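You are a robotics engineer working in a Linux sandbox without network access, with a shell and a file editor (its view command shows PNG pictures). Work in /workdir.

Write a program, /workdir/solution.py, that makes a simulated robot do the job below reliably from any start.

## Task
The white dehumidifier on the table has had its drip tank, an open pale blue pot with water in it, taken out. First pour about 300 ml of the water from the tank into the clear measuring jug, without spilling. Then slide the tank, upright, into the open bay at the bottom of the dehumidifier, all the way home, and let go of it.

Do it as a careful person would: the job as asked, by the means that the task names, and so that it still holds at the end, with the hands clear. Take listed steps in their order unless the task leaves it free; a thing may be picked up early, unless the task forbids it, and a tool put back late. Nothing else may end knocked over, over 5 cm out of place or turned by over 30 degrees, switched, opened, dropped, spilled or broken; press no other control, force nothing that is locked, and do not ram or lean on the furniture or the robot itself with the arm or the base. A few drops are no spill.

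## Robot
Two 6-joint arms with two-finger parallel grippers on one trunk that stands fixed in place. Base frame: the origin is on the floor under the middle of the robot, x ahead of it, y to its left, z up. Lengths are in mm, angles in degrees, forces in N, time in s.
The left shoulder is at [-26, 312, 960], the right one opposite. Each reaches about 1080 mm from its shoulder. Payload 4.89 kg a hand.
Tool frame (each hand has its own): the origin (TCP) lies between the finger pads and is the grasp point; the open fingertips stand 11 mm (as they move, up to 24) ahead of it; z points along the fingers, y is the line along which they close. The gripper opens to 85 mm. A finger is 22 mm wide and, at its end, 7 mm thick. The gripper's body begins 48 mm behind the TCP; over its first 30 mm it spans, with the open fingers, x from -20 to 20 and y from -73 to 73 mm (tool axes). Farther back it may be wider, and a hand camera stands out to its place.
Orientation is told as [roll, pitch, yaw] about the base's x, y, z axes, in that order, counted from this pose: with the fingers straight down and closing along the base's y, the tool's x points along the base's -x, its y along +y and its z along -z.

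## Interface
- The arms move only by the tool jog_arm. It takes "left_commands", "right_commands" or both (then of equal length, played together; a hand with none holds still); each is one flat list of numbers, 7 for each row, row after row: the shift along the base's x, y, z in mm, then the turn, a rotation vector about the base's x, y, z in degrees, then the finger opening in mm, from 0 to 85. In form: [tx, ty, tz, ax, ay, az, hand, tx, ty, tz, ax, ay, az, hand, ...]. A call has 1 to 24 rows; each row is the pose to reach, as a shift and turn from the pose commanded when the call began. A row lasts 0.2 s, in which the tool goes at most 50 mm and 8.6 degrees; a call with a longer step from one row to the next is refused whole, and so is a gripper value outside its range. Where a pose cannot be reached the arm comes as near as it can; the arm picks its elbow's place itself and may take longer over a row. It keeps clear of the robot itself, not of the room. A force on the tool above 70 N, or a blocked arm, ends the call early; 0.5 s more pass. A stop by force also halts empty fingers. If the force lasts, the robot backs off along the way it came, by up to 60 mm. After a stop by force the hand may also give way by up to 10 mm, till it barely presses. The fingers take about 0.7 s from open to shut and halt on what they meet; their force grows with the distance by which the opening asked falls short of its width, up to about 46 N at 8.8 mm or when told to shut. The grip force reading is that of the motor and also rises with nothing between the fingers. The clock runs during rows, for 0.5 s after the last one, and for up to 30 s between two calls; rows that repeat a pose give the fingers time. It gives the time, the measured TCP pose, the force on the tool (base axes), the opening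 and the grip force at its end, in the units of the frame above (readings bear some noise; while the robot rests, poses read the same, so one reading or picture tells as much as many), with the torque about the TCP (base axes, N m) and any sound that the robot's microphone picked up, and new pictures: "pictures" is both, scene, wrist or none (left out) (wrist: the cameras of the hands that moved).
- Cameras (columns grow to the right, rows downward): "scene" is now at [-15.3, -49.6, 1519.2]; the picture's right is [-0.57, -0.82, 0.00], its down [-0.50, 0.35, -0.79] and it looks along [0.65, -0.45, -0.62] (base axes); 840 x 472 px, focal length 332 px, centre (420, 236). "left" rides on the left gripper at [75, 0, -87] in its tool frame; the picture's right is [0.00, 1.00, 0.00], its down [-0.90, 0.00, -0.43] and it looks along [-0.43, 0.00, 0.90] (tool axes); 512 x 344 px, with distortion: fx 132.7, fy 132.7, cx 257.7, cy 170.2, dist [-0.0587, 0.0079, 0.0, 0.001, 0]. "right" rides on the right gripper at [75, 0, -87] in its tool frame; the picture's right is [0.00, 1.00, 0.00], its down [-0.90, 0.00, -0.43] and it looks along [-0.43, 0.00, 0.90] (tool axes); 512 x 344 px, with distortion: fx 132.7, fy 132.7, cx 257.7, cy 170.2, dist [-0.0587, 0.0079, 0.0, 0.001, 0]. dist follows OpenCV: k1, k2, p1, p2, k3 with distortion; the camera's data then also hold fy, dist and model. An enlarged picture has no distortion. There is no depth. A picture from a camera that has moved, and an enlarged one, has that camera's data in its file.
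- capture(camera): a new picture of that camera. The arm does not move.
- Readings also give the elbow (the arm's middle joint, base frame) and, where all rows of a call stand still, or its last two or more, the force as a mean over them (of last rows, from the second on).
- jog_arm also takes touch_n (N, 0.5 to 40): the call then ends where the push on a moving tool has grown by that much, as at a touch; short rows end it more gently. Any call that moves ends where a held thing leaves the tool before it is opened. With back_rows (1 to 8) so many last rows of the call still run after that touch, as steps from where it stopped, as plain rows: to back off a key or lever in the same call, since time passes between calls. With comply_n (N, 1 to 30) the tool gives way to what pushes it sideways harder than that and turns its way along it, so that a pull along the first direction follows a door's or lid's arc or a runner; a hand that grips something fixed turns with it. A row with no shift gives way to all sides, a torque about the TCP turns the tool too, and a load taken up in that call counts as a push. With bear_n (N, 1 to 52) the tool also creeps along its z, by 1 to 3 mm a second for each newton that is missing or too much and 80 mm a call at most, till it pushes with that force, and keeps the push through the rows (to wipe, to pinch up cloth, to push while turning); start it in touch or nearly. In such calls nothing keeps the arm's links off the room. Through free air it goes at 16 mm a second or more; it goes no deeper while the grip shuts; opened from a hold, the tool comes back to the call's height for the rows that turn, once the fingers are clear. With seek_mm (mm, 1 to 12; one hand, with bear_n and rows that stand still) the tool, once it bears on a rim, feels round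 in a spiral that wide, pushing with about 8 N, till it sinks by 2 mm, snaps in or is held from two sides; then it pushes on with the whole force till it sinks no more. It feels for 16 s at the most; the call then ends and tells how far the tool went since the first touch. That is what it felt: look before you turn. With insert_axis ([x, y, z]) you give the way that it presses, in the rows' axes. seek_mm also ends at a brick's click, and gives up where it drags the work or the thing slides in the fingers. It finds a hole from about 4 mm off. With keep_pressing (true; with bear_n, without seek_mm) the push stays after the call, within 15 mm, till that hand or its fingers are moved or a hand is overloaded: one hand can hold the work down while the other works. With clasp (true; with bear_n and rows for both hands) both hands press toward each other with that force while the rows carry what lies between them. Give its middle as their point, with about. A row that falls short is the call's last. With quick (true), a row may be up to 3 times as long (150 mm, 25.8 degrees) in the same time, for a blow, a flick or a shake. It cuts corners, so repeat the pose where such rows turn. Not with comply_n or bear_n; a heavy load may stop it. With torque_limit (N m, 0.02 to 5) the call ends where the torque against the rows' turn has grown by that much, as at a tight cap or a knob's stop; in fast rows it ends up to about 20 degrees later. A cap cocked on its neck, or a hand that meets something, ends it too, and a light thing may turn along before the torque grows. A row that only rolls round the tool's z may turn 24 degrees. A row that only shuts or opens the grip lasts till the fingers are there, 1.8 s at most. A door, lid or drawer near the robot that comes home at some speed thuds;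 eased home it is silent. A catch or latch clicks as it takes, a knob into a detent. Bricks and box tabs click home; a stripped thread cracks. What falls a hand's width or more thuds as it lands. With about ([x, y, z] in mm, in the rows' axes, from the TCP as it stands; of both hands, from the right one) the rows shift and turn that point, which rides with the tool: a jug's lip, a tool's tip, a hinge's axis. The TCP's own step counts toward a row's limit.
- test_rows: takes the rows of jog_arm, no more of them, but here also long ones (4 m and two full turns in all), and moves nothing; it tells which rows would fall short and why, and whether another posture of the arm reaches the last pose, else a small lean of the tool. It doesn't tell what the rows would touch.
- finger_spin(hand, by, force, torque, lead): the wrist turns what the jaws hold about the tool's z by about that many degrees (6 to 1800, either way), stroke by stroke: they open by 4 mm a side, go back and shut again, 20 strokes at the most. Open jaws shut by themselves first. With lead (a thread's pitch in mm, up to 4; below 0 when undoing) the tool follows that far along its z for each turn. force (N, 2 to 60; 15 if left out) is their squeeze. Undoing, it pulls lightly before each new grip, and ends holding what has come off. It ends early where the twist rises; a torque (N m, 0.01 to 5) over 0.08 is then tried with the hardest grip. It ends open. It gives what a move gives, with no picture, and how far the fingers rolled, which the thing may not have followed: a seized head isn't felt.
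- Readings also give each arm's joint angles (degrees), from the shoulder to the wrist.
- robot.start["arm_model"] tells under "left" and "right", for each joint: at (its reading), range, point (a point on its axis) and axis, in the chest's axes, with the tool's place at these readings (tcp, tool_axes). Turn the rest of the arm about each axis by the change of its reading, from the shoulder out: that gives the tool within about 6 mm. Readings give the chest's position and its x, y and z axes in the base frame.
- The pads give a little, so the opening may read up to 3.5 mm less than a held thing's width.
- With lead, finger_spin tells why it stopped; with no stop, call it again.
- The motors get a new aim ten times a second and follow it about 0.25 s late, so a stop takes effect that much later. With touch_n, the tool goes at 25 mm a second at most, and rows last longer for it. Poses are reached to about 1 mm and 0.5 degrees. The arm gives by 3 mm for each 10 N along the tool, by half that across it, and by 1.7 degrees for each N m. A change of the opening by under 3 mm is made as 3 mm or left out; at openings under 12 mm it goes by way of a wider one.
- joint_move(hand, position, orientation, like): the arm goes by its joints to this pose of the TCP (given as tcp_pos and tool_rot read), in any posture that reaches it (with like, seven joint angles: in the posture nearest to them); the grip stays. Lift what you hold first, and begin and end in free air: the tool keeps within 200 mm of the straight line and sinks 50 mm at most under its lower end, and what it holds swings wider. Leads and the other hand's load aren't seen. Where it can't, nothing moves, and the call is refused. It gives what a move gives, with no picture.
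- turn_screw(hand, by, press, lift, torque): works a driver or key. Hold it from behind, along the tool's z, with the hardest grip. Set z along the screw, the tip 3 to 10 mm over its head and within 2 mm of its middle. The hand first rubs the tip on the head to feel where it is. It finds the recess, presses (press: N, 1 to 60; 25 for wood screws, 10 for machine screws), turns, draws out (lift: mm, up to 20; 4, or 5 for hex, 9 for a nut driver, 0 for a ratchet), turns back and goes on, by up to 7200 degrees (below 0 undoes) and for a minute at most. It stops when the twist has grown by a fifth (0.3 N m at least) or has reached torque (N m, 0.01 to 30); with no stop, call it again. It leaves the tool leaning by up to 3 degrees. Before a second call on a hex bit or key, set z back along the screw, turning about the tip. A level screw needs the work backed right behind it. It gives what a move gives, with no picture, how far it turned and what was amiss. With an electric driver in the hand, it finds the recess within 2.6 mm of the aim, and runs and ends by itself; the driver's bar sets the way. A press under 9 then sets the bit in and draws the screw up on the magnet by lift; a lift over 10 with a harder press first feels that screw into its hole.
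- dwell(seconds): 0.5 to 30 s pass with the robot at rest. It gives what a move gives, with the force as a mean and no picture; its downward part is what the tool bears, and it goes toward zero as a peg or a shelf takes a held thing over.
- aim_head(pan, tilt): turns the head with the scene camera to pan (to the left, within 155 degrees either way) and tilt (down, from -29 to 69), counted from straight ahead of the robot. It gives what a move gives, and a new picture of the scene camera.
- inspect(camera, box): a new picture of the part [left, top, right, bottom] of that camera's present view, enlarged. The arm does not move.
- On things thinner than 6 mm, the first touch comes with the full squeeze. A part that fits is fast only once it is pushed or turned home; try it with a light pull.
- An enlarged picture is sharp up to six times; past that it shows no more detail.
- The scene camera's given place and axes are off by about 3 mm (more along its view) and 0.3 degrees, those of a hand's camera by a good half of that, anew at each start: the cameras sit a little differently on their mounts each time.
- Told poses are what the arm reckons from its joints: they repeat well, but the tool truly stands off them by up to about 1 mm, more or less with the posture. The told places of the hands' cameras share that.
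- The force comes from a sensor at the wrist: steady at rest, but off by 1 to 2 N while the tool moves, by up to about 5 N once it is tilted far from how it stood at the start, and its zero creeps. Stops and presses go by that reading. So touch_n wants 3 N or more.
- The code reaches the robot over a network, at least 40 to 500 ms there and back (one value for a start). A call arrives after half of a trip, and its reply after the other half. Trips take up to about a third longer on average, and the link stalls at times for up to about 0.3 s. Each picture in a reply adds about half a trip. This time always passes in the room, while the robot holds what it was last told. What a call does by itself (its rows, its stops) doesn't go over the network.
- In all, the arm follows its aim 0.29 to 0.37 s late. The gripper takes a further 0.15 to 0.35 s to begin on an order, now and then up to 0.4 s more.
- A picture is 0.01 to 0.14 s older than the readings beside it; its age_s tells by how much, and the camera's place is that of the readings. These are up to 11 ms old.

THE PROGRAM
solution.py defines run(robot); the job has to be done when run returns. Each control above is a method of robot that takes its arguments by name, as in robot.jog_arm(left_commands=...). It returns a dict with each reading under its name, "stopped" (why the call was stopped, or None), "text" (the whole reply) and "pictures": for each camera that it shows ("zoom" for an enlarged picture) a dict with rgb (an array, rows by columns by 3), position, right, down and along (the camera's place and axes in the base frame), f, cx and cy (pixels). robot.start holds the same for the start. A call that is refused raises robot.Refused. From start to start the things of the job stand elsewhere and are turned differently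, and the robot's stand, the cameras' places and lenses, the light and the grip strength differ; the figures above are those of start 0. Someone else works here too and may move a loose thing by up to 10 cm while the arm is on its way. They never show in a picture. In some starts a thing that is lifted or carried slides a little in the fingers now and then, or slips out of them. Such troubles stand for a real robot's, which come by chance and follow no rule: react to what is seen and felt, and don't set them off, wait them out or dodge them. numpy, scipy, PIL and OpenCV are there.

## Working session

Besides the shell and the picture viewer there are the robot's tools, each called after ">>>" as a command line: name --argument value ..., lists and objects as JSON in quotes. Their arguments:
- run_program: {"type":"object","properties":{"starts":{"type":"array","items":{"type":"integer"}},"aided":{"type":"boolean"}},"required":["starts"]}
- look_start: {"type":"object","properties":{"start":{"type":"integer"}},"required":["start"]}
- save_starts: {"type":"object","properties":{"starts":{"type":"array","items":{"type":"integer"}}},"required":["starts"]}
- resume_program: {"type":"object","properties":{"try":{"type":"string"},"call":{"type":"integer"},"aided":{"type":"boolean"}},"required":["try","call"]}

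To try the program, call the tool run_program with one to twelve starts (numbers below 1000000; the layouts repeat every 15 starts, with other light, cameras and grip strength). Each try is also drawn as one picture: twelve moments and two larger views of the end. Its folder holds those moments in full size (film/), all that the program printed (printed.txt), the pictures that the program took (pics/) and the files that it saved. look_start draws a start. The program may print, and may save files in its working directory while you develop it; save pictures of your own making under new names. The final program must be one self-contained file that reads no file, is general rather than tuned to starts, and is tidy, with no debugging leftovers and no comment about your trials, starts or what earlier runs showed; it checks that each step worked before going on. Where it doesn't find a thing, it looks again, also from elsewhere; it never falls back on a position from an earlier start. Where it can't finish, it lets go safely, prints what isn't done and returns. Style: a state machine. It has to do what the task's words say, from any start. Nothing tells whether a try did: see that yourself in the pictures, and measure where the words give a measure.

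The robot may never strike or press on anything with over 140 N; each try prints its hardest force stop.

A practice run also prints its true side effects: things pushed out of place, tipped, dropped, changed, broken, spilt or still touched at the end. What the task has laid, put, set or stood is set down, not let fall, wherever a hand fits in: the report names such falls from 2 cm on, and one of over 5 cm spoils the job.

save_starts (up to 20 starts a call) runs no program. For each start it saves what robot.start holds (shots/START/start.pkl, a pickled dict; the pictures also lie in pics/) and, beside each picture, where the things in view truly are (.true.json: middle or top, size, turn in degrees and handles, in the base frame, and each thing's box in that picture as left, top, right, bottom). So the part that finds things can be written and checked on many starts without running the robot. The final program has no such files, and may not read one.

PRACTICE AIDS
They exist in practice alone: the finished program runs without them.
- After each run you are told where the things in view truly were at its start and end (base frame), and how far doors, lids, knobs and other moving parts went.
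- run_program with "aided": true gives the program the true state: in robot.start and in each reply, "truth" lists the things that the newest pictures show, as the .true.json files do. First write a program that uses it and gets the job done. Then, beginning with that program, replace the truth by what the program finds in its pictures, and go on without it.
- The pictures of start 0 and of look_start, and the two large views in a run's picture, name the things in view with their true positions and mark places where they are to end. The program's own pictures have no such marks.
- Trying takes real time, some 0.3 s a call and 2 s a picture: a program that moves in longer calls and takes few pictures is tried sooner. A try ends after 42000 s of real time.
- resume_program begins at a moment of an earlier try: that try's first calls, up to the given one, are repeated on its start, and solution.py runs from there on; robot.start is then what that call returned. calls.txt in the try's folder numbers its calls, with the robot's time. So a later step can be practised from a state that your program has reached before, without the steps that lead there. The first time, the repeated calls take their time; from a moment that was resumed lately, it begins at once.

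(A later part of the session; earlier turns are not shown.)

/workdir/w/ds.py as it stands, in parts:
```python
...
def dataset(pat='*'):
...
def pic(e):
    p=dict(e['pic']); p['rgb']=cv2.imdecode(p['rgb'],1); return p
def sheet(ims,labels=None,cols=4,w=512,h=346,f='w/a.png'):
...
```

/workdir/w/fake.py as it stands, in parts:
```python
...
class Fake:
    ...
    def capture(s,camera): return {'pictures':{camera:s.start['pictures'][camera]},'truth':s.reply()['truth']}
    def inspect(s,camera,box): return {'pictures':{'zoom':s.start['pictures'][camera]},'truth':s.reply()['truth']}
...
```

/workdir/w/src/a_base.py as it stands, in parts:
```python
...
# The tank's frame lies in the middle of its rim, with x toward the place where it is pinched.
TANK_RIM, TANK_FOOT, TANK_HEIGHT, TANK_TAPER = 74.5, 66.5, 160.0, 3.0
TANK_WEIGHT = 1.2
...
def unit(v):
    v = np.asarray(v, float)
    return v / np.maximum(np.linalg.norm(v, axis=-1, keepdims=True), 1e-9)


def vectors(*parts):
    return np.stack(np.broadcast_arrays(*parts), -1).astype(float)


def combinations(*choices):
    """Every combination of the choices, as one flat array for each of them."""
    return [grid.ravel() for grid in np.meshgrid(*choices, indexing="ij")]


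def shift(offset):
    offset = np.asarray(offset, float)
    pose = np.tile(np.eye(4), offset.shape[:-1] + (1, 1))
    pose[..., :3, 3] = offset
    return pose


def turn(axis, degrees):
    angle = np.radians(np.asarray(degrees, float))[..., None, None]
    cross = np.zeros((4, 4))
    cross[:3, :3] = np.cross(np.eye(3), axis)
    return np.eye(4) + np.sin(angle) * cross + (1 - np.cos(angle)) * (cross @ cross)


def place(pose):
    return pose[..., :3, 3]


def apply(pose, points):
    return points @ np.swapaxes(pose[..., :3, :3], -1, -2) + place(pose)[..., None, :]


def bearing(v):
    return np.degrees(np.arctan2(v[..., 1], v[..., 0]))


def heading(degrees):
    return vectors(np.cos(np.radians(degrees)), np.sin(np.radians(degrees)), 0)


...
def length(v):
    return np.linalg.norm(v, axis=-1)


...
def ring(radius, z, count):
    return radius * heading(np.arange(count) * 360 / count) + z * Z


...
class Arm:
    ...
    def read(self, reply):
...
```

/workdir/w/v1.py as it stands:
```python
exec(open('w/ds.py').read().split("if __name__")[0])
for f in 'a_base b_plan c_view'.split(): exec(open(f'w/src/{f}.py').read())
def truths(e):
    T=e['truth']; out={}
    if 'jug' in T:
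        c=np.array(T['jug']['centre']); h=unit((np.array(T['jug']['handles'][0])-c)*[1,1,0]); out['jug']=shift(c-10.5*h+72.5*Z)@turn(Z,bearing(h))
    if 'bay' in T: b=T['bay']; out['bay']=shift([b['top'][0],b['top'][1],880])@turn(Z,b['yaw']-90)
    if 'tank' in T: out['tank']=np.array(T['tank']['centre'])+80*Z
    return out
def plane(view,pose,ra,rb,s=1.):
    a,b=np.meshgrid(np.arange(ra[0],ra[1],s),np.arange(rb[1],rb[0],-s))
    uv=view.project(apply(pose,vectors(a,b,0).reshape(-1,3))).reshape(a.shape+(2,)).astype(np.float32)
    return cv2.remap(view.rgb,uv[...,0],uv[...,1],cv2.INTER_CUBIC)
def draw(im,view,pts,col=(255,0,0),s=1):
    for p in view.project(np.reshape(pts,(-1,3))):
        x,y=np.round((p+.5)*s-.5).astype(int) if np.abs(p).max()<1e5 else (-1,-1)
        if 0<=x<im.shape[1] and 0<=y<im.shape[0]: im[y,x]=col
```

View /workdir/w/a.png

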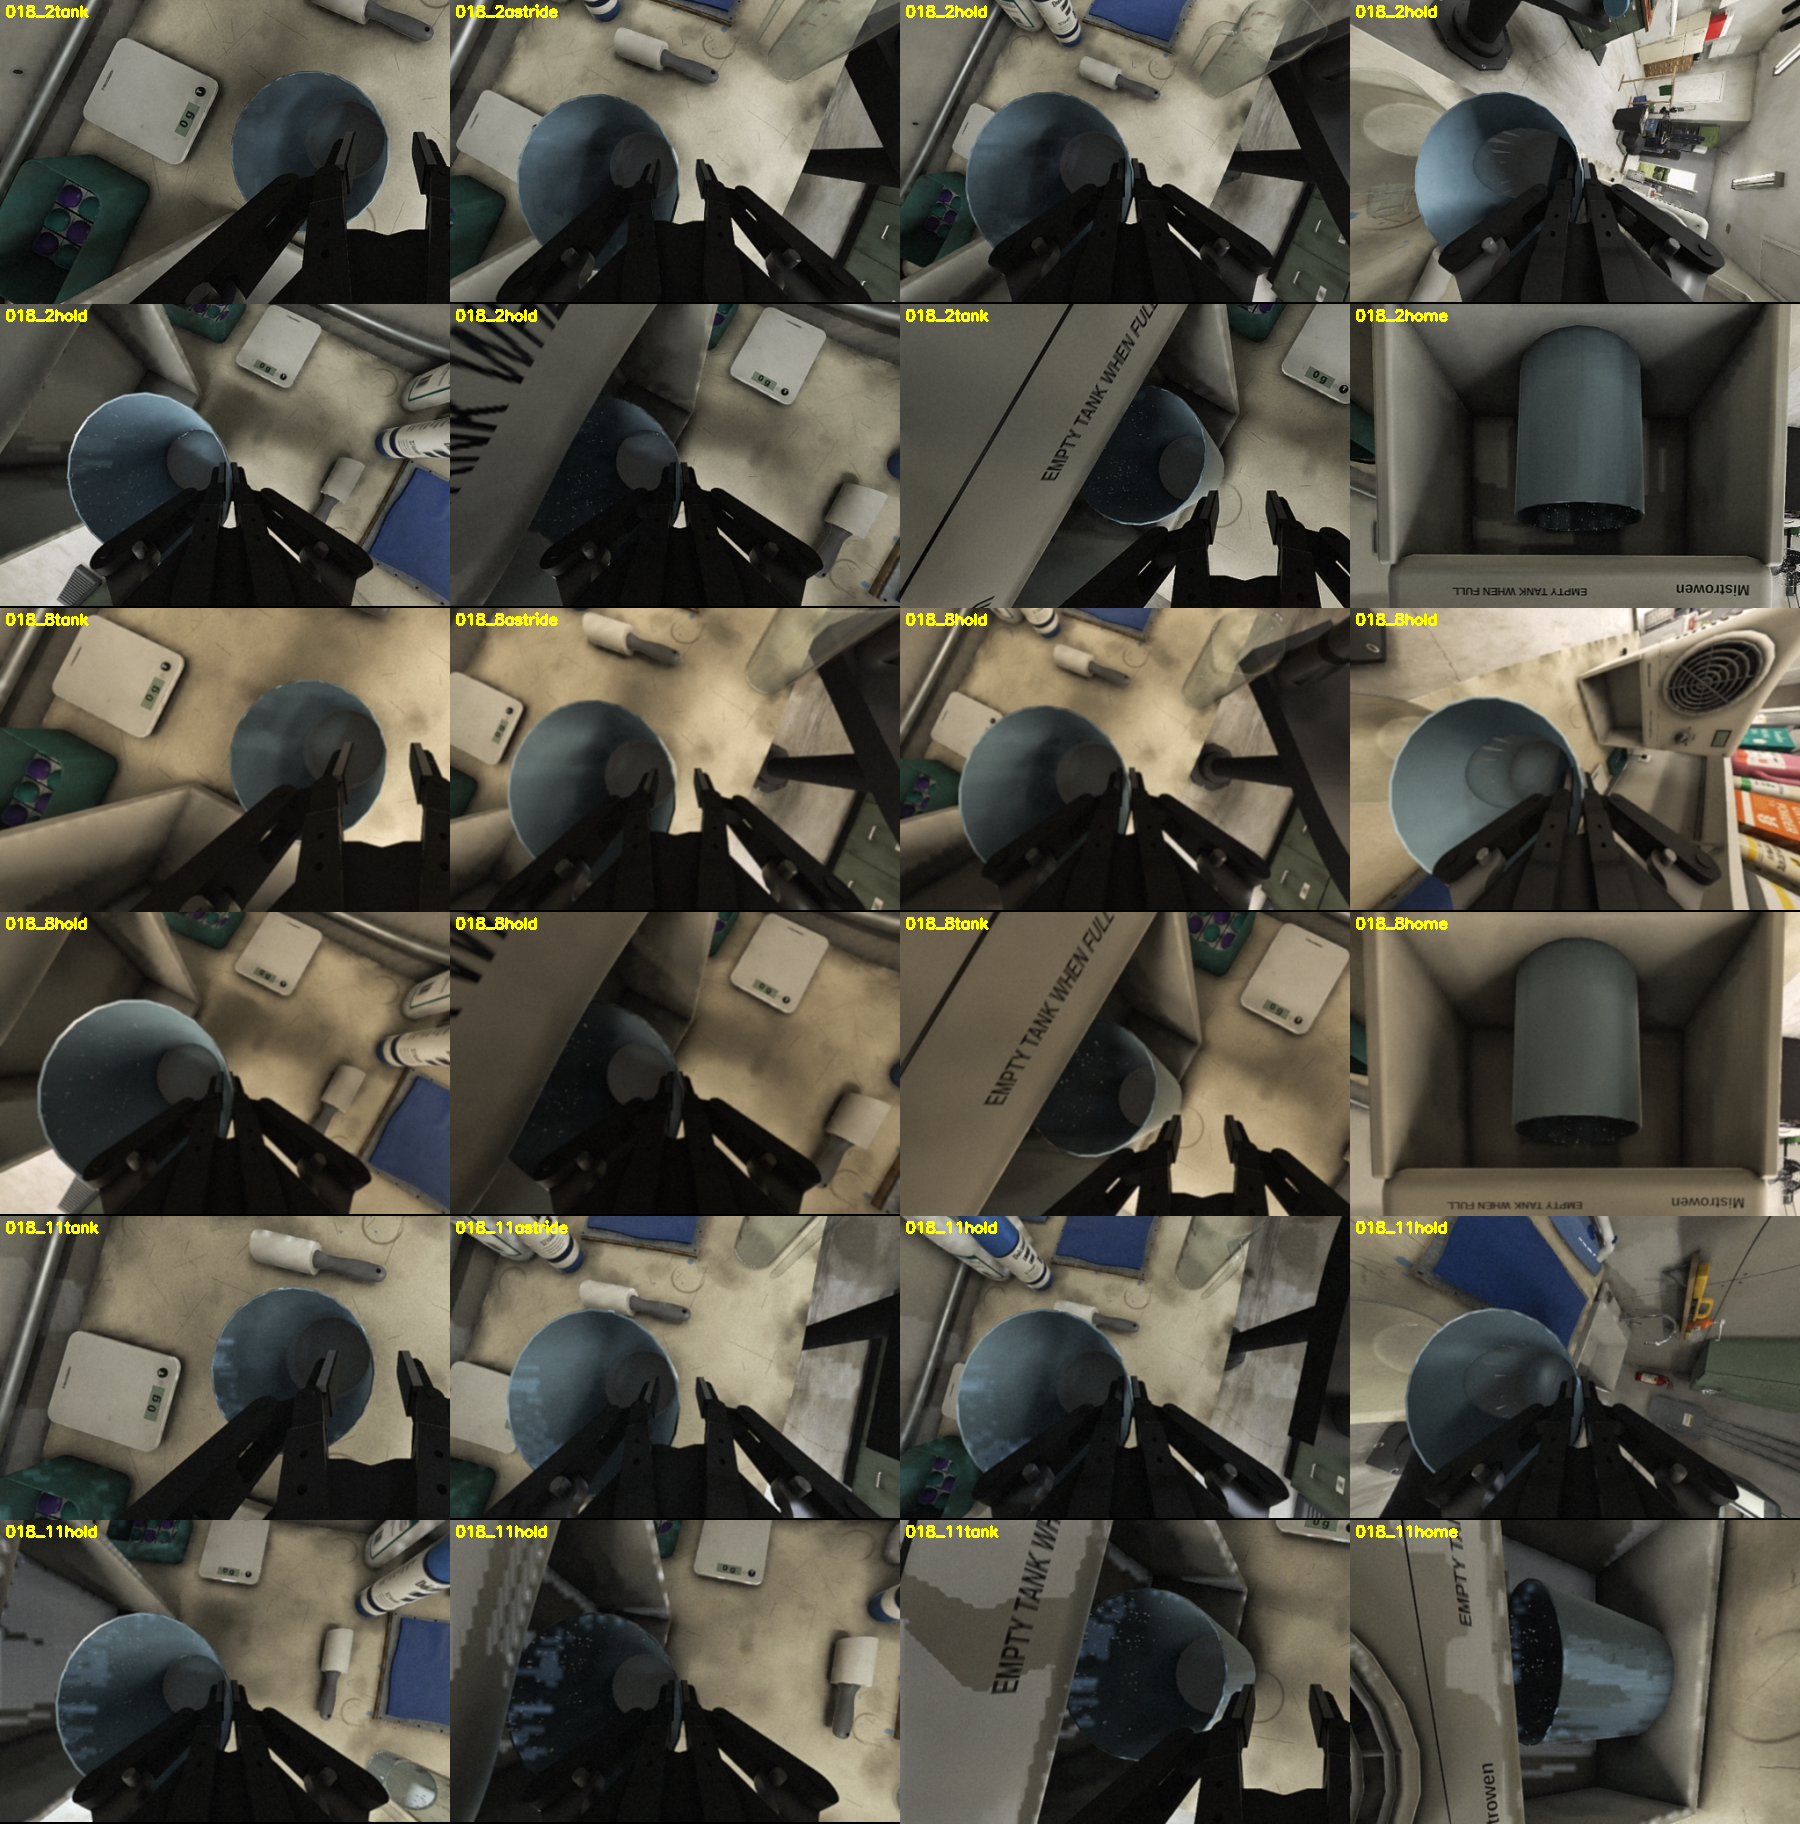

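```bash
cd /workdir; cat > w/src/c_view.py <<'EOF'


# ------------------------------------------------------------------------------------ vision

FAINT = {"light": 0.05, "warm": 0.04}      # steps in a channel that are hardly more than grain


class View:
    """A picture with its camera. Its channels are the log of brightness and the log of red over blue."""

    def __init__(self, picture):
        self.eye = np.array(picture["position"], float)
        self.axes = np.stack([picture["right"], picture["down"], picture["along"]], 1)
        self.focal = np.array([picture["f"], picture.get("fy", picture["f"])])
        self.centre = np.array([picture["cx"], picture["cy"]])
        self.bend = picture.get("dist", np.zeros(5))
        logs = np.log(np.asarray(picture["rgb"], np.float32) + 12)
        light, warm = logs.mean(2), logs[..., 0] - logs[..., 2]
        self.size = np.array(light.shape[::-1], float)
        self.channels = {"light": light, "warm": warm - np.median(warm[light >= np.median(light)])}
        self.slopes = {}

    def project(self, points):
        """Pixel columns and rows of points; those behind the camera land far outside."""
        local = (points - self.eye) @ self.axes
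        flat = local[..., :2] / np.maximum(local[..., 2:], 1e-3)
        k1, k2, p1, p2, _ = self.bend
        if k1:
            x, y = np.clip(flat[..., 0], -9, 9), np.clip(flat[..., 1], -9, 9)
            r2 = x * x + y * y
            scale = 1 + k1 * r2 + k2 * r2 * r2
            flat = vectors(x * scale + 2 * p1 * x * y + p2 * (r2 + 2 * x * x),
                           y * scale + 2 * p2 * x * y + p1 * (r2 + 2 * y * y))
        return flat * self.focal + self.centre - 0.5

    @staticmethod
    def sample(image, pixels):
        pixels = np.clip(pixels, -9, 9999).astype(np.float32)
        return cv2.remap(image, pixels, None, cv2.INTER_LINEAR)

    def values(self, channel, points):
        return self.sample(self.channels[channel], self.project(points))

    def steps(self, channel, blur, lines):
        """For each stroke of each line, how clearly the channel rises from its left to its right: -1 to 1."""
        if (channel, blur) not in self.slopes:
            smooth = cv2.GaussianBlur(self.channels[channel], (0, 0), blur)
            slope = np.dstack(np.gradient(smooth)[::-1]) * np.float32(2.5 * blur)
            strongest = cv2.dilate(length(slope), np.ones((2 * int(blur + 1.5) + 1,) * 2))
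            self.slopes[channel, blur] = slope / (strongest[..., None] + FAINT[channel])
        pixels = self.project(lines)
        way = unit(np.diff(pixels, axis=-2))
        slope = self.sample(self.slopes[channel, blur], (pixels[:, 1:] + pixels[:, :-1]) / 2)
        return way[..., 0] * slope[..., 1] - way[..., 1] * slope[..., 0]

    def blur_for(self, mm, target):
        """The blur, in pixels, that spreads an edge at the target by about this much."""
        pixels = mm * self.focal[0] / length(target - self.eye)
        return max(1.0, round(float(pixels) * 2) / 2)


class Camera:
    """The camera on one hand."""

    def __init__(self, robot, arm):
        self.robot, self.arm = robot, arm
        self.first, self.first_pose = View(robot.start["pictures"][arm.name]), arm.pose

    def wide(self):
        return View(self.robot.capture(camera=self.arm.name)["pictures"][self.arm.name])

    def close(self, target, radius):
        """An enlarged picture of the ball of that radius round the target; a wide one if that is as good."""
        first, size = self.first, self.first.size
        target = apply(self.first_pose @ np.linalg.inv(self.arm.pose), np.array([target]))[0]
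        pixels = first.project(target + radius * np.vstack([np.eye(3), -np.eye(3)]) @ first.axes.T)
        low, high = np.clip(pixels.min(0), 0, size), np.clip(pixels.max(0), 0, size)
        share = max(np.max((high - low) / size), 1 / 6)
        if share > 0.75:
            return self.wide()
        corner = np.clip((low + high - share * size) / 2, 0, size - share * size)
        box = [int(round(v)) for v in np.append(corner, corner + share * size)]
        return View(self.robot.inspect(camera=self.arm.name, box=box)["pictures"]["zoom"])
EOF
cat > w/src/d_find.py <<'EOF'


def scan(score, trials):
    return np.concatenate([score(part) for part in np.array_split(trials, 1 + len(trials) // 2000)])


def peaks(trials, scores, apart, count):
    """The best trials that lie so far apart from each other."""
    found = []
    while len(found) < count and len(trials):
        found.append(trials[np.argmax(scores)])
        far = length((trials - found[-1])[:, :3]) > apart
        trials, scores = trials[far], scores[far]
    return found


def climb(score, start, spread, rounds=9):
    """The parameters near start that score best, found by a cloud of trials that closes in on them."""
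    random = np.random.default_rng(0)
    mean, cloud = np.array(start, float), np.diag(np.array(spread, float))
    for _ in range(rounds):
        trials = mean + random.normal(size=(160, len(cloud))) @ cloud
        best = trials[np.argsort(-score(trials))[:20]]
        mean, cloud = best.mean(0), (best - mean) / np.sqrt(len(best))
    return mean


def match(view, blur, parts):
    """The share of an outline that the picture bears out. A part is a channel, a weight and lines."""
    found = total = 0.0
    for channel, weight, lines in parts:
        strokes = length(np.diff(lines, axis=-2)) * abs(weight)
        steps = view.steps(channel, blur, lines)
        found = found + (strokes * (steps if weight > 0 else np.abs(steps))).sum(-1)
        total = total + strokes.sum(-1)
    return found / total


def vessel_lines(poses, eye, rim, foot, height):
    """The outline of a round open vessel, anticlockwise as the eye sees it, and the near edge of its rim."""
    eye = apply(np.linalg.inv(poses), eye[None])[:, 0]
    facing = np.degrees(np.arccos(np.clip((rim + eye[:, 2] * (rim - foot) / height) / length(eye[:, :2]), -1, 1)))
    middle, facing = bearing(eye)[:, None], facing[:, None]
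    side, across = np.linspace(0, 1, 9)[1:], np.linspace(-1, 1, 13)
    angles = np.hstack([180 + (180 - facing) * np.linspace(-1, 1, 33),
                        facing * np.hstack([-np.ones(8), across[1:], np.ones(8)])])
    down = np.hstack([np.zeros(33), side, np.ones(12), 1 - side]) * (facing > 0)
    outline = heading(middle + angles) * (rim + down * (foot - rim))[..., None] - height * down[..., None] * Z
    return apply(poses, outline), apply(poses, heading(middle + facing * across) * rim)


def tank_match(views, poses, mm):
    scores = []
    for view in views:
        outline, near = vessel_lines(poses, view.eye, TANK_RIM, TANK_FOOT, TANK_HEIGHT)
        blur = view.blur_for(mm, np.median(place(poses), 0))
        scores.append(match(view, blur, [("warm", 1, outline), ("light", -0.3, near)]))
    return np.mean(scores, 0)


def is_pale_blue(view, rims):
    probes = np.vstack([ring(40, -25, 4), ring(40, -125, 4)])
    blue = -view.values("warm", rims[:, None] + probes)
    return np.mean((blue > 0.12) & (blue < 0.58), 1) > 0.8


def spot_tanks(view):
    """Places within reach where the picture shows something of the tank's colour and shape, likeliest first."""
    rims = vectors(*combinations(np.arange(-200, 1300, 16.0), np.arange(-1400, 1400, 16.0), np.arange(800, 1250, 30.0)))
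    rims = rims[scan(lambda part: view.values("warm", part[:, None] - 70 * Z)[:, 0], rims) < -0.12]
    rims = rims[scan(lambda part: is_pale_blue(view, part), rims)] if len(rims) else rims
    if not len(rims):
        return []
    scores = scan(lambda part: tank_match([view], shift(part), 0), rims)
    return [fit_tank([view], rim, 15) for rim in peaks(rims, scores, 150, 3)]


def fit_tank(views, rim, doubt, rise=None):
    """The rim of the upright tank near the given place, and how well it fits; rise is the doubt in height."""
    spread = np.array([doubt, doubt, doubt if rise is None else rise])
    for mm in (doubt / 3, 1):
        rim = climb(lambda trials: tank_match(views, shift(trials), mm), rim, spread)
        spread = spread / 3
    return rim, tank_match(views, shift(rim[None]), 1.5)[0]
EOF
python3 - <<'EOF'
s=open('/workdir/w/v1.py').read()
s=s.replace("'a_base b_plan c_view'.split(): exec(open(f'w/src/{f}.py').read())","'a_base b_plan c_view d_find'.split(): exec(compile(open(f'w/src/{f}.py').read(),f,'exec'))\n_V=View\nclass View(_V):\n    def __init__(s,p): _V.__init__(s,p); s.rgb=np.asarray(p['rgb'])")
open('/workdir/w/v1.py','w').write(s)
EOF
cat > w/t.py <<'EOF'
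exec(open('w/v1.py').read())
D=dataset()
for k,d in D.items():
    t0=time.time(); T=truths(d[4]); s=k
    for e in d:
        if e['tag']=='survey':
            s+=' | '+' '.join(f'{r-T["tank"]} {q:.2f}' for r,q in spot_tanks(View(pic(e))))
    print(s,round(time.time()-t0,1))
EOF
python3 w/t.py
```

```text
017_0 |  | [ 1.2 -0.3  3.1] 0.66 [ 186.4   31.1 -122.1] 0.39 [    7.3 -1058.   -406.1] 0.37 0.2
018_1 | [  48.3  385.  -243.4] 0.21 [   7.5  457.7 -162.5] 0.19 [-146.8  546.4  -25.4] 0.30 | [ 12.9   0.8 -13.7] 0.71 [ 231.8 -993.3 -278.5] 0.42 [ 12.7   0.8 -13.5] 0.71 0.3
018_2 | [-101.3  423.8 -274.6] 0.28 [-157.1  483.2 -187.2] 0.26 [-278.2  571.2  -26.3] 0.27 | [ 8.7  2.3 -5.9] 0.75 [ 8.7  2.3 -5.9] 0.75 [ 226.4   11.2 -162.8] 0.39 0.3
018_3 | [-139.6  607.9 -136.8] 0.19 [-178.7  642.2  -90.3] 0.16 | [ 13.4  -0.4 -12.1] 0.77 [ 13.7  -0.5 -12.2] 0.77 [ 13.6  -0.4 -12.2] 0.77 0.3
018_4 |  | [ 7.5 -0.8 -4.8] 0.74 [ 7.5 -0.8 -4.8] 0.74 [ 221.9  -52.4 -194.2] 0.38 0.2
018_5 | [ -73.3  305.7 -271.9] 0.26 [-131.2  365.  -182.2] 0.28 [-248.4  454.   -25.1] 0.30 | [7.5 8.6 0.8] 0.71 [ 195.1  106.4 -246.7] 0.42 [  231.1 -1104.4  -434.3] 0.41 0.4
018_6 |  | [ 2.4  0.7 -0.6] 0.74 [ 4.1  0.2 -2.3] 0.74 [ 269.4    1.5 -298.4] 0.38 0.2
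018_7 | [-138.1  419.3 -293.4] 0.29 [-221.6  509.8 -194.1] 0.27 | [ 15.9   0.7 -12.7] 0.72 [ 15.8   0.6 -12.6] 0.72 [ 16.1   0.7 -12.9] 0.72 0.3
018_8 | [  -4.9  392.5 -238.8] 0.25 [ -91.4  411.3 -195.1] 0.23 | [ 5.3  0.9 -3.8] 0.69 [  126.2 -1009.   -302.8] 0.42 [ 5.5  1.  -4. ] 0.69 0.3
018_9 | [  2.6  11.3 -12.2] 0.74 [  2.6  11.3 -12.2] 0.74 [  16.2  220.2 -154.8] 0.42 | [  952.6 -1299.9   -66.1] 0.39 [  952.6 -1299.9   -66.1] 0.39 [  538.7 -1401.9   161.7] 0.36 0.4
018_11 | [ 6.3 -2.2 -5.2] 0.79 [ 6.2 -2.2 -5.1] 0.79 [ 316.7  -11.  -236.7] 0.41 | [  171.4 -1620.2  -209.3] 0.38 [  -24.1 -1602.6  -208.9] 0.36 [ -179.8 -1312.7    89. ] 0.34 0.4
018_13 | [ 560.  2392.8 -220.5] 0.47 [ 559.5 2392.7 -220.2] 0.47 [ 476.2 2265.2 -267.6] 0.36 | [  0.5  -9.8 -11.4] 0.75 [  0.5 -10.1 -11.6] 0.75 [  69.1 -260.5 -227.1] 0.40 0.4
018_14 |  | [ 4.6  3.2 -1.9] 0.75 [122.1  -9.  -93.2] 0.44 [ 4.8  3.2 -2.1] 0.75 0.2
```

```bash
cd /workdir; cat > w/t.py <<'EOF'
exec(open('w/v1.py').read())
D=dataset()
np.set_printoptions(precision=1)
R=[]
for k,d in D.items():
    es=[e for e in d if e['tag'] in('far tank','table zoom')]+[e for e in d if e['tag']=='tank'][:1]
    views=[View(pic(e)) for e in es]; T=truths(d[4])
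    def sc(tr):
        out=0
        for v in views:
            o=np.concatenate([vessel_lines(shift(t[None,:3]),v.eye,t[3],t[4],t[5])[0] for t in tr]); out=out+match(v,1.0,[('warm',1,o)])
        return out/len(views)
    p=climb(sc,[*T['tank'],74.5,66.5,160],[2,2,2,1,1,2],rounds=12); R.append(p-[*T['tank'],0,0,0]); print(k,R[-1],sc(p[None]), [ (fit_tank([v],T['tank']+5,10)[0]-T['tank']) for v in views])
print(np.mean(R,0))
EOF
python3 w/t.py
```

```text
017_0 [ -1.9  -1.6   1.2  75.1  67.7 158.1] [0.6] [array([-6.4, -2.9,  6.8]), array([ 2.7,  3.6, -3.4]), array([-3.8,  1.5,  8. ]), array([-2. , -2.5,  2.4])]
018_1 [  0.3  -0.4   0.3  74.4  68.1 155.3] [0.6] [array([-1.8, -0.9,  3. ]), array([ 4. ,  1.8, -2.7]), array([ 8.9,  2.7, -7.5]), array([-0.3,  0.4,  0.4])]
018_2 [ -3.5   0.5   2.7  74.3  66.7 156.7] [0.6] [array([-1. ,  1.1,  1.6]), array([ 3.4,  1.1, -1.2]), array([ 4.9,  0.1, -2.1]), array([-3.2, -2. , -1.4])]
018_3 [  3.9   0.9  -3.3  73.5  68.6 158.7] [0.7] [array([ 0.5,  2.5, -0.2]), array([ 3.7, -0.2, -5.5]), array([ 2.2,  2.1, -5.3]), array([ 2. , -0.5, -3.6])]
018_4 [ -2.7   0.6   2.8  73.5  67.7 155.8] [0.6] [array([-2.9,  0.7,  4.7]), array([1.5, 1.4, 0.3]), array([ 2.4,  0.2, -1.4]), array([-1.9,  0.1, -1.3])]
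018_5 [  4.    5.5   3.8  73.2  66.  162.9] [0.5] [array([-1.5,  5.3,  6.8]), array([ 7.3,  4.8, -1.9]), array([ 8.8,  3.5, -1.9]), array([ 4.4, -1. , -3.9])]
018_6 [ -1.    0.5   1.2  74.7  68.3 154.2] [0.6] [array([-3.4,  0.2,  5.2]), array([2.3, 3. , 1.6]), array([0.9, 0.7, 6.9]), array([-1.4, -0.8,  2. ])]
018_7 [  1.8  -1.4  -3.8  74.7  68.4 157.7] [0.6] [array([-2.2, -1.4,  0.7]), array([-0.2, -1.7, -2.9]), array([-6.1, -1.6,  4.1]), array([ 1.9, -1.4, -4.2])]
018_8 [ -0.4  -0.9   0.8  74.8  68.2 156.7] [0.6] [array([-4.8, -1.9,  4.3]), array([-6.4,  0.7, 12.2]), array([ 0.7, -0.6,  1.3]), array([-0.2, -3.1,  0.7])]
018_9 [  1.9  -0.3  -1.9  73.3  66.6 162.1] [0.6] [array([ 3.7, -4.7,  0.1]), array([ 2.1,  2.9, -5.1]), array([ 0.9,  1.3, -1.9]), array([ 0.8,  0.6, -3.5])]
018_11 [  1.7  -1.2   0.2  75.   68.5 162. ] [0.7] [array([-7.5, -2.5,  7.1]), array([-1. ,  0.3,  5.4]), array([-2.9, -1.8,  6.1]), array([-0. ,  0. ,  4.2])]
018_13 [ -0.9  -0.6   0.2  75.   67.9 161.8] [0.7] [array([-2.1,  5.1,  3. ]), array([-0.4, -2.2,  0.8]), array([-2.8, -0.7,  3.5]), array([ 0.4, -1. ,  1.7])]
018_14 [  1.    3.   -0.2  75.5  66.9 160.4] [0.6] [array([-4.2,  3.7,  5.5]), array([-0.2,  2. ,  1.7]), array([1.5, 0.9, 1.3]), array([0.8, 0.3, 2. ])]
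[  0.3   0.4   0.3  74.4  67.7 158.6]
```

```bash
cd /workdir; sed -i 's/TANK_RIM, TANK_FOOT, TANK_HEIGHT, TANK_TAPER = 74.5, 66.5, 160.0, 3.0/TANK_RIM, TANK_FOOT, TANK_HEIGHT, TANK_TAPER = 74.5, 66.5, 160.0, 3.0/' w/src/a_base.py; cat > w/t.py <<'EOF'
exec(open('w/v1.py').read())
D=dataset()
np.set_printoptions(precision=1)
V=[]
for k,d in D.items():
    for e in d:
        if e['tag'] in('case','home') or (e['tag']=='far case'): V.append((View(pic(e)),truths(e)['bay'],e['tag']))
def line(a,b,n=9): return np.linspace(a,b,n)
def circ(u,v,z,r,n=24): a=np.radians(np.linspace(0,360,n+1)); return vectors(u,v+r*np.cos(a),z+r*np.sin(a))
def rect(u,v0,v1,z0,z1): return np.vstack([line([u,v0,z0],[u,v1,z0],5),line([u,v1,z0],[u,v1,z1],3)[1:],line([u,v1,z1],[u,v0,z1],5)[1:],line([u,v0,z1],[u,v0,z0],3)[1:]])
F={'grille':(lambda p:circ(*p),[95,-70,390,71]),
 'display':(lambda p:rect(*p),[86,61,118,441,470]),
 'dial':(lambda p:circ(*p,12),[95,90,365,16]),
 'ceiling':(lambda p:line([p[0],150,p[1]],[p[0],-150,p[1]],17),[85,247]),
 'bottom':(lambda p:line([p[0],160,p[1]],[p[0],-160,p[1]],17),[85,10]),
 'floor':(lambda p:line([p[0],-150,p[1]],[p[0],150,p[1]],17),[85,30]),
 'left':(lambda p:line([p[0],p[1],245],[p[0],p[1],40],13),[85,-155]),
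 'right':(lambda p:line([p[0],p[1],40],[p[0],p[1],245],13),[85,155]),
 'lefto':(lambda p:line([p[0],p[1],245],[p[0],p[1],40],13),[85,-170]),
 'righto':(lambda p:line([p[0],p[1],245],[p[0],p[1],40],13),[85,170]),
}
for n,(f,p) in F.items():
    def each(tr,blur=1.5):
        L=np.array([f(t) for t in tr]); return np.array([v.steps('light',blur,apply(B,L)).mean(-1) for v,B,_ in V])
    q=climb(lambda tr:each(tr).mean(0),p,[2]*len(p)); s=each(q[None])[:,0]
    print(n,q,[(t,np.percentile([x for x,w in zip(s,V) if w[2]==t],[10,50,90]).round(2).tolist()) for t in('far case','case','home')])
EOF
python3 w/t.py
```

```text
grille [101.6 -72.1 391.8  70.3] [('far case', [0.28, 0.62, 0.78]), ('case', [0.61, 0.76, 0.86]), ('home', [0.0, 0.0, 0.01])]
display [ 84.6  59.1 119.7 439.5 471.5] [('far case', [0.13, 0.67, 0.77]), ('case', [0.58, 0.73, 0.86]), ('home', [0.0, 0.0, 0.0])]
dial [ 96.4  91.6 363.9  18.3] [('far case', [0.26, 0.45, 0.57]), ('case', [0.41, 0.48, 0.59]), ('home', [0.0, 0.0, 0.0])]
ceiling [ 81.8 246.4] [('far case', [0.3, 0.63, 0.79]), ('case', [0.31, 0.47, 0.79]), ('home', [-0.05, 0.14, 0.49])]
bottom [77.6 11.4] [('far case', [0.14, 0.57, 0.68]), ('case', [0.22, 0.33, 0.76]), ('home', [0.0, 0.0, 0.57])]
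floor [46.9 27. ] [('far case', [0.15, 0.41, 0.55]), ('case', [0.11, 0.42, 0.5]), ('home', [0.24, 0.3, 0.4])]
left [  84.7 -156.2] [('far case', [0.14, 0.72, 0.83]), ('case', [0.57, 0.82, 0.89]), ('home', [0.43, 0.57, 0.75])]
right [ 69.6 144.4] [('far case', [0.28, 0.43, 0.47]), ('case', [0.38, 0.44, 0.56]), ('home', [0.0, 0.36, 0.42])]
lefto [  81.8 -167.6] [('far case', [0.12, 0.58, 0.78]), ('case', [0.21, 0.54, 0.81]), ('home', [0.02, 0.09, 0.34])]
righto [ 89.  161.4] [('far case', [0.3, 0.56, 0.77]), ('case', [0.2, 0.51, 0.72]), ('home', [-0.03, 0.12, 0.57])]
```

```bash
cd /workdir; cat >> w/src/d_find.py <<'EOF'


def circle_on_front(out, aside, up, radius):
    angles = np.linspace(0, 2 * np.pi, 21)
    return vectors(out, aside + radius * np.cos(angles), up + radius * np.sin(angles))


def line_on_front(out, *corners):
    pieces = [np.linspace(a, b, 2 + int(length(np.subtract(a, b)) / 25)) for a, b in zip(corners, corners[1:])]
    points = np.vstack([pieces[0]] + [piece[1:] for piece in pieces[1:]])
    return vectors(out, *points.T)


# Edges on the dehumidifier's front, each with its weight and with its darker side on the left.
CASE_EDGES = [
    (1.2, circle_on_front(97.5, -70, 390, 70.5)),                                                   # fan grille
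    (2.0, line_on_front(85, (59, 440), (120, 440), (120, 471), (59, 471), (59, 440))),              # display
    (1.0, circle_on_front(94, 90, 363, 18)),                                                        # dial
    (1.0, line_on_front(84, (156, 40), (156, 247), (-156, 247), (-156, 40))),                       # bay
    (0.7, line_on_front(80, (160, 11), (-160, 11))),                                                # foot
    (-0.5, line_on_front(84, (-169, 245), (-169, 40))),                                             # sides
    (-0.5, line_on_front(84, (169, 245), (169, 40))),
]


def standing(trials):
    """Upright poses from rows of x, y, z and yaw."""
    return shift(trials[..., :3]) @ turn(Z, trials[..., 3])


def case_match(views, poses, mm, edges=CASE_EDGES):
    parts = [("light", weight, apply(poses, line)) for weight, line in edges]
    middle = np.median(place(poses), 0) + 250 * Z
    return np.mean([match(view, view.blur_for(mm, middle), parts) for view in views], 0)


def spot_case(views, tank):
    """The likeliest pose of the bay, on the same table as the tank, and how well it fits."""
    steps = np.arange(-800, 800, 14.0)
    x, y = combinations(tank[0] + steps, tank[1] + steps)
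    grilles = vectors(x, y, tank[2] - TANK_HEIGHT + 390)
    darkness = np.max([np.median(view.channels["light"]) - view.values("light", grilles[:, None] + 25 * np.outer(
        np.linspace(-2, 2, 9), Z)).mean(1) for view in views], 0)
    grilles = grilles[darkness > 0]
    index, yaw = combinations(np.arange(len(grilles)), np.arange(-78, 79, 6.0))
    yaw = yaw + bearing(views[0].eye - grilles[index])
    trials = np.column_stack([place(shift(grilles[index]) @ turn(Z, yaw) @ shift([-97.5, 70, -390])), yaw])
    scores = scan(lambda part: case_match(views, standing(part), 9, CASE_EDGES[:1]), trials)
    trials = trials[np.argsort(-scores)[:8000]]
    scores = scan(lambda part: case_match(views, standing(part), 7), trials)
    return max((fit_case(views, standing(trial), 12) for trial in peaks(trials, scores, 50, 4)), key=lambda f: f[1])


def fit_case(views, bay, doubt):
    """The pose of the bay near the given one, and how well it fits."""
    state, spread = np.append(place(bay), bearing(bay[:3, 0])), doubt * np.array([1, 1, 0.6, 0.3])
    for mm in (doubt / 2, 1.5):
        state = climb(lambda trials: case_match(views, standing(trials), mm), state, spread)
        spread = spread / 3
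    return standing(state), case_match(views, standing(state[None]), 2)[0]
EOF
cat > w/t.py <<'EOF'
exec(open('w/v1.py').read())
D=dataset()
def err(b,B): r=np.linalg.inv(B)@b; return np.append(place(r),bearing(r[:3,0]))
for k,d in D.items():
    t0=time.time(); T=truths(d[4]); s=k
    sv=[View(pic(e)) for e in d if e['tag']=='survey']; best=max(((r,q,v) for v in sv for r,q in spot_tanks(v)),key=lambda x:x[1])
    far=[View(pic(e)) for e in d if e['tag']=='far tank']; tank,q=fit_tank(far,best[0],15)
    b,q=spot_case([best[2]],tank); s+=f' wide {err(b,T["bay"])} {q:.2f}'
    b,q=spot_case([best[2]]+[View(pic(e)) for e in d if e['tag']=='far case'],tank); s+=f' +zoom {err(b,T["bay"])} {q:.2f}'
    b,q=fit_case([View(pic(e)) for e in d if e['tag']=='case'],b,10); s+=f' near {err(b,T["bay"])} {q:.2f}'
    print(s,round(time.time()-t0,1))
EOF
python3 w/t.py
```

```text
017_0 wide [-264.4  600.5    6.8 -100.6] 0.27 +zoom [-256.8  593.4   10.3 -100.8] 0.28 near [-277.   603.2   -8.4 -101.8] 0.15 3.5
018_1 wide [-7.1  2.1 -1.8  0.6] 0.62 +zoom [-4.8  0.9 -0.8  0.7] 0.64 near [-1.1 -2.3  2.2  0.9] 0.64 3.7
018_2 wide [-8.3  3.7 -2.8 -0.2] 0.64 +zoom [-7.7  3.4 -2.5 -0.1] 0.62 near [-1.3 -3.7 -2.4  1. ] 0.58 3.7
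018_3 wide [-8.6  1.9 -5.6  0.5] 0.60 +zoom [-8.1  2.5 -5.2  0.4] 0.59 near [-5.2 -3.7  1.5  1.2] 0.61 3.8
018_4 wide [-5.5  4.4 -1.6 -0. ] 0.59 +zoom [-6.8  4.3 -1.9  0.1] 0.58 near [ 0.8 -1.4 -2.4  0.9] 0.56 3.8
018_5 wide [-14.    0.1  -1.1   0.2] 0.60 +zoom [-11.   -1.3   0.5   0.3] 0.56 near [-2.9 -7.7  0.3  1.9] 0.53 4.2
018_6 wide [-3.9 -1.5  0.1  0.8] 0.61 +zoom [-4.8 -0.1  0.3  0.5] 0.58 near [ 2.1 -4.1  0.9  1.7] 0.52 3.9
018_7 wide [-6.3  4.6 -4.9  0. ] 0.64 +zoom [-5.9  4.7 -4.5 -0. ] 0.63 near [-3.5 -1.4  1.5  0.9] 0.58 3.9
018_8 wide [-3.9  1.7 -2.2  0.4] 0.63 +zoom [-2.6  1.9 -1.7  0.2] 0.62 near [ 0.4 -1.7  0.2  1. ] 0.60 3.9
018_9 wide [-1.1  4.2 -5.5  0.7] 0.45 +zoom [-0.5  4.2 -5.4  0.4] 0.44 near [-1.4 -2.1  0.   1.9] 0.57 3.6
018_11 wide [-0.  -1.3  1.4  0.4] 0.54 +zoom [ 0.3 -0.7  2.2  0.6] 0.56 near [ 5.  -3.8  0.1  0.5] 0.55 3.7
018_13 wide [ 1.6  2.5 -0.1 -1.3] 0.44 +zoom [-0.3 -3.8  0.2  0.2] 0.43 near [ 1.8  0.  -0.3  0.2] 0.50 3.8
018_14 wide [-5.5 -1.2  0.4  0.1] 0.56 +zoom [ -5.3 -19.4  11.6   7. ] 0.40 near [ 1.8 -3.1  0.3  1.1] 0.55 3.7
```

```bash
cd /workdir; cat > w/t.py <<'EOF'
exec(open('w/v1.py').read())
D=dataset()
def err(b,B): r=np.linalg.inv(B)@b; return np.append(place(r),bearing(r[:3,0]))
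def line(a,b,n=9): return np.linspace(a,b,n)
V=[]
for k,d in D.items():
    for e in d:
        if e['tag'] in('case','far case','table','table zoom') or e['tag']=='hold' or e['tag']=='tank': V.append((View(pic(e)),truths(e)['bay'],e['tag']))
# straight edges: response over (u, offset)
import itertools
def show(name,f,A,B,tags):
    a,b=np.meshgrid(A,B); L=np.array([f(x,y) for x,y in zip(a.ravel(),b.ravel())]); out=[]
    for t in tags:
        m=np.mean([v.steps('light',1.0,apply(P,L)).mean(-1) for v,P,tt in V if tt in t],0).reshape(a.shape)
        im=np.zeros(m.shape+(3,)); im[...,0]=np.clip(m*400,0,255); im[...,2]=np.clip(-m*400,0,255); im[...,1]=np.clip(-m*250,0,255)
        im=cv2.resize(im.astype(np.uint8),None,fx=6,fy=6,interpolation=cv2.INTER_NEAREST)
        im[::60]=90; im[:,::60]=90; out.append(im)
    return out
ims=[];L=[]
tags=[('case',),('far case',),('table','table zoom'),('hold','tank')]
for n,f,B in [('left',lambda u,v:line([u,v,230],[u,v,60],13),np.arange(-180,-140)),('right',lambda u,v:line([u,v,60],[u,v,230],13),np.arange(140,180)),
   ('ceil',lambda u,z:line([u,140,z],[u,-140,z],13),np.arange(230,270)),('bot',lambda u,z:line([u,140,z],[u,-140,z],13),np.arange(0,40))]:
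    ims+=show(n,f,np.arange(60,110),B,tags); L+=[f'{n} {t[0]} u60 y{B[0]}' for t in tags]
sheet(ims,L,w=305,h=245)
EOF
python3 w/t.py
```

```text
(no output)
```

View /workdir/w/a.png

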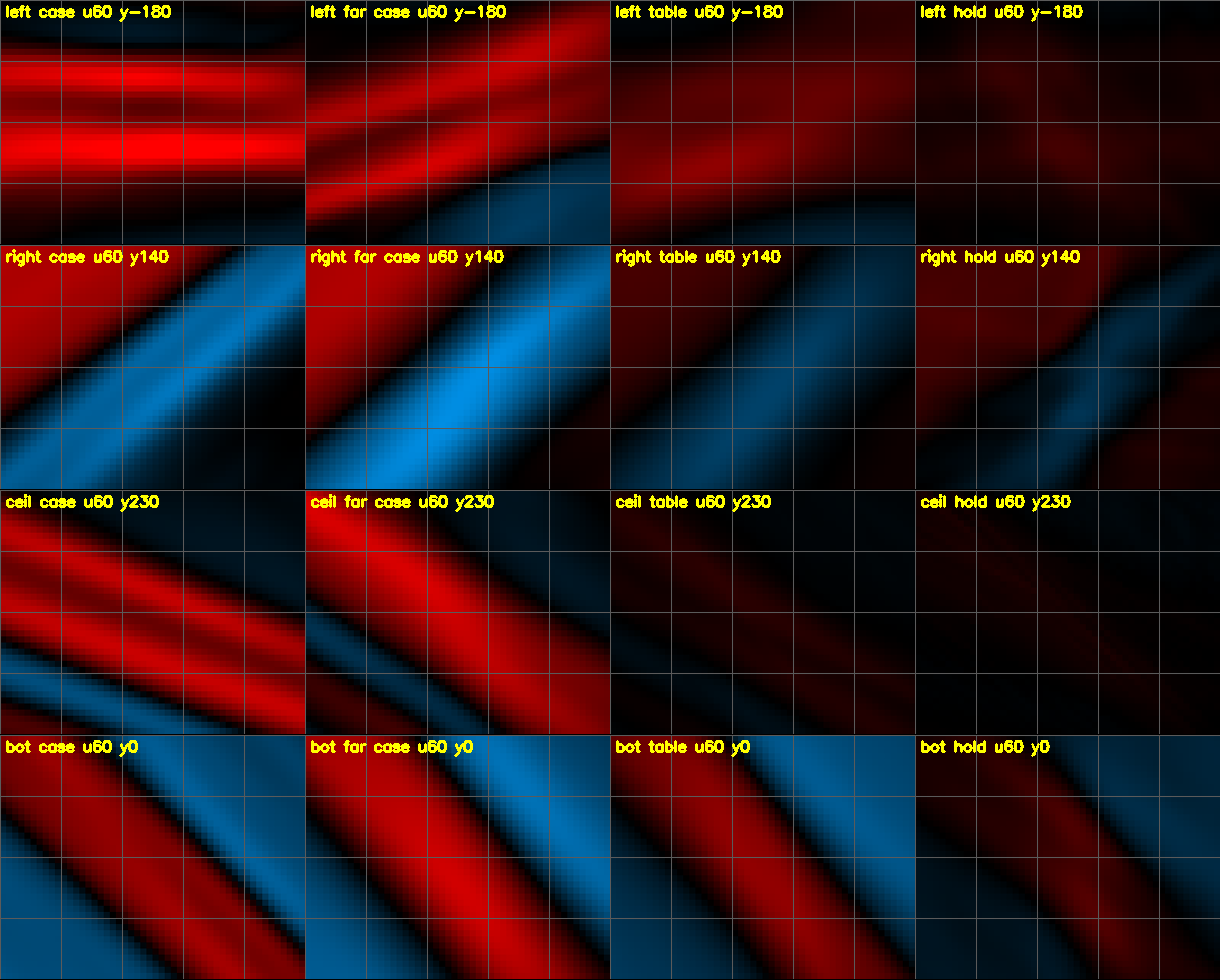

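```bash
cd /workdir; cat > w/t.py <<'EOF'
exec(open('w/v1.py').read())
D=dataset()
def err(b,B): r=np.linalg.inv(B)@b; return np.append(place(r),bearing(r[:3,0]))
A=[(1.2, circle_on_front(97.5, -70, 390, 70.5)),(2.0, line_on_front(85, (59, 440), (120, 440), (120, 471), (59, 471), (59, 440))),(1.0, circle_on_front(94, 90, 363, 18)),
(1.0, line_on_front(84, (150, 247), (-150, 247))),(0.7, line_on_front(80, (160, 12), (-160, 12)))]
li=[(1.0, line_on_front(84, (-156, 245), (-156, 40)))]
ab=lambda w,*vs:[(-w,line_on_front(84,(v,245),(v,40))) for v in vs]
sets={'A':A,'A+li':A+li,'A+abs4':A+ab(.6,-156,-168,156,168),'A+li+abs':A+li+ab(.5,-168,156,168)}
for n,S in sets.items():
    CASE_EDGES[:]=S; R=[];R2=[]
    for k,d in D.items():
        T=truths(d[4]); vs=[View(pic(e)) for e in d if e['tag']=='case']; sv=[View(pic(e)) for e in d if e['tag']=='survey' and 'bay' in e['seen']]
        b0=T['bay']@shift([-7,5,-4])@turn(Z,1.5)
        b,q=fit_case(vs,b0,10); R.append([*err(b,T['bay']),q*100])
        b,q=fit_case(vs+[View(pic(e)) for e in d if e['tag']=='far case'],b0,10); R2.append([*err(b,T['bay']),q*100])
    for r in R,R2: print(n,'mean',np.mean(r,0),'sd',np.std(r,0),'max',np.abs(r).max(0),np.min(r,0)[-1].round())
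EOF
python3 w/t.py
```

```text
A mean [ 1.6 -2.4  0.3  0.2 65.2] sd [2.5 1.8 1.5 0.3 5.7] max [ 6.2  6.8  2.7  0.5 75.9] 55.0
A mean [ 0.7 -1.3  0.5  0.2 56.5] sd [2.1 2.1 1.2 0.4 6.2] max [ 4.9  5.7  2.   0.7 73. ] 50.0
A+li mean [ 1.5 -1.8  0.3  0.3 65.9] sd [2.4 1.8 1.5 0.3 5.4] max [ 5.9  6.4  2.7  1.  75.3] 56.0
A+li mean [ 0.4 -0.9  0.5  0.3 58.2] sd [2.1 1.9 1.2 0.7 6. ] max [ 4.3  5.9  2.1  1.3 73.4] 51.0
A+abs4 mean [ 1.3 -1.5  0.3  0.3 63.3] sd [2.4 1.8 1.5 0.3 5.3] max [ 5.9  6.1  2.7  0.7 72.6] 54.0
A+abs4 mean [ 0.3 -0.6  0.5  0.2 56.7] sd [2.2 1.9 1.2 0.7 5.8] max [ 4.1  5.6  2.4  1.5 70.6] 48.0
A+li+abs mean [ 1.3 -1.4  0.3  0.3 64.2] sd [2.4 1.7 1.5 0.3 5.2] max [ 5.6  6.1  2.7  0.8 73.2] 54.0
A+li+abs mean [ 0.3 -0.7  0.5  0.2 57.5] sd [2.2 2.  1.2 0.8 5.8] max [ 4.1  5.7  2.4  1.5 71.2] 48.0
```

```bash
cd /workdir; grep -h "plan entry" runs/018_start*/printed.txt | cut -c1-110; cat w/t1.py | head -40; cat w/t2.py | head -40
```

```text
call 85 t=171.4 plan entry [ 63.  -0. 197.] 26.999999999999996 [  -0.3   55.9   31.   114.6   95.7 -162.9] wat
call 87 t=216.9 plan entry [ 69.  -0. 197.] 12.0 [-31.6  38.   63.2 128.6  83.5 161.3] water 158 poured 314 tr
call 86 t=187.6 plan entry [ 69.  -0. 197.] 9.0 [ -55.9    6.   108.5  141.2   99.1 -156.3] water 179 poured 3
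call 85 t=183.4 plan entry [ 63.  -0. 197.] 21.000000000000004 [  -5.1   30.1   76.   133.6   96.2 -161.8] wat
call 100 t=225.5 plan entry [ 63.  -0. 197.] 29.999999999999996 [   4.1   60.3   22.5  110.3   96.3 -161.7] wa
call 85 t=188.4 plan entry [ 63.  -0. 197.] 24.000000000000004 [  -4.7   53.5   35.5  116.8   95.  -164.2] wat
call 85 t=190.8 plan entry [ 63.  -0. 197.] 21.000000000000004 [  -5.1   30.1   76.   133.6   96.2 -161.8] wat
call 86 t=184.0 plan entry [ 63.  -0. 197.] 29.999999999999996 [   4.1   60.3   22.5  110.3   96.3 -161.7] wat
call 101 t=222.9 plan entry [ 63.  -0. 197.] 29.999999999999996 [   4.1   60.3   22.5  110.3   96.3 -161.7] wa
call 87 t=184.1 plan entry [ 63.  -0. 197.] 29.999999999999996 [   1.7   49.7   42.6  120.    95.2 -163.8] wat
call 101 t=225.8 plan entry [ 63.  -0. 197.] 29.999999999999996 [-100.2   20.2   90.5  137.4   80.9  156.2] wa
import sys,json,pickle,time; sys.path.insert(0,'w/src')
exec(open('w/src/a_base.py').read()+open('w/src/b_plan.py').read())
np.set_printoptions(precision=1,suppress=True,linewidth=170)
class Rb: pass
def setup(i):
    r=Rb(); r.start=pickle.load(open(f'shots/{i}/start.pkl','rb')); T={}
    for c in ('scene','left','right'):
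        for t in json.load(open(f'shots/{i}/pics/000_{c}.true.json'))['things']: T[t['name'].split()[-1]]=t
    return r,T
if __name__=='__main__':
  for i in (0,11):
    r,T=setup(i)
    for n in('left','right'):
        a=Arm(r,n); print(place(a.forward(a.joints)[0])-place(a.pose),angle_between(a.forward(a.joints)[0],a.pose),a.inverse(a.pose),a.joints, a.forward(a.joints)[1][4:6], r.start[n+'_elbow'])
exec(open('w/t1.py').read().split("if __name__")[0])
def bay_pose(b): return shift([b['top'][0],b['top'][1],880])@turn(Z,b['yaw']-90)
def layout(i):
    r,T=setup(i)
    if 'bay' in T: B=bay_pose(T['bay'])
    else:
        R=turn(Z,-45); B=shift(-R[:3,:3]@np.array([865,-900,-880.]))@R
    return r,T,B
if __name__=='__main__':
    exec(open('w/vis.py').read())
    r,T,B=layout(9); c=load('shots/9/pics/000_scene'); im=c['rgb']
    for lo,hi in CASE_BOXES[:2]:
        for p in itertools.product(*zip(lo,hi)):
            uv=project(c,apply(B,np.array([p]))[0]); cv2.circle(im,tuple(int(x) for x in uv),2,(255,0,0),-1)
    save(cv2.resize(im,None,fx=2,fy=2))
```

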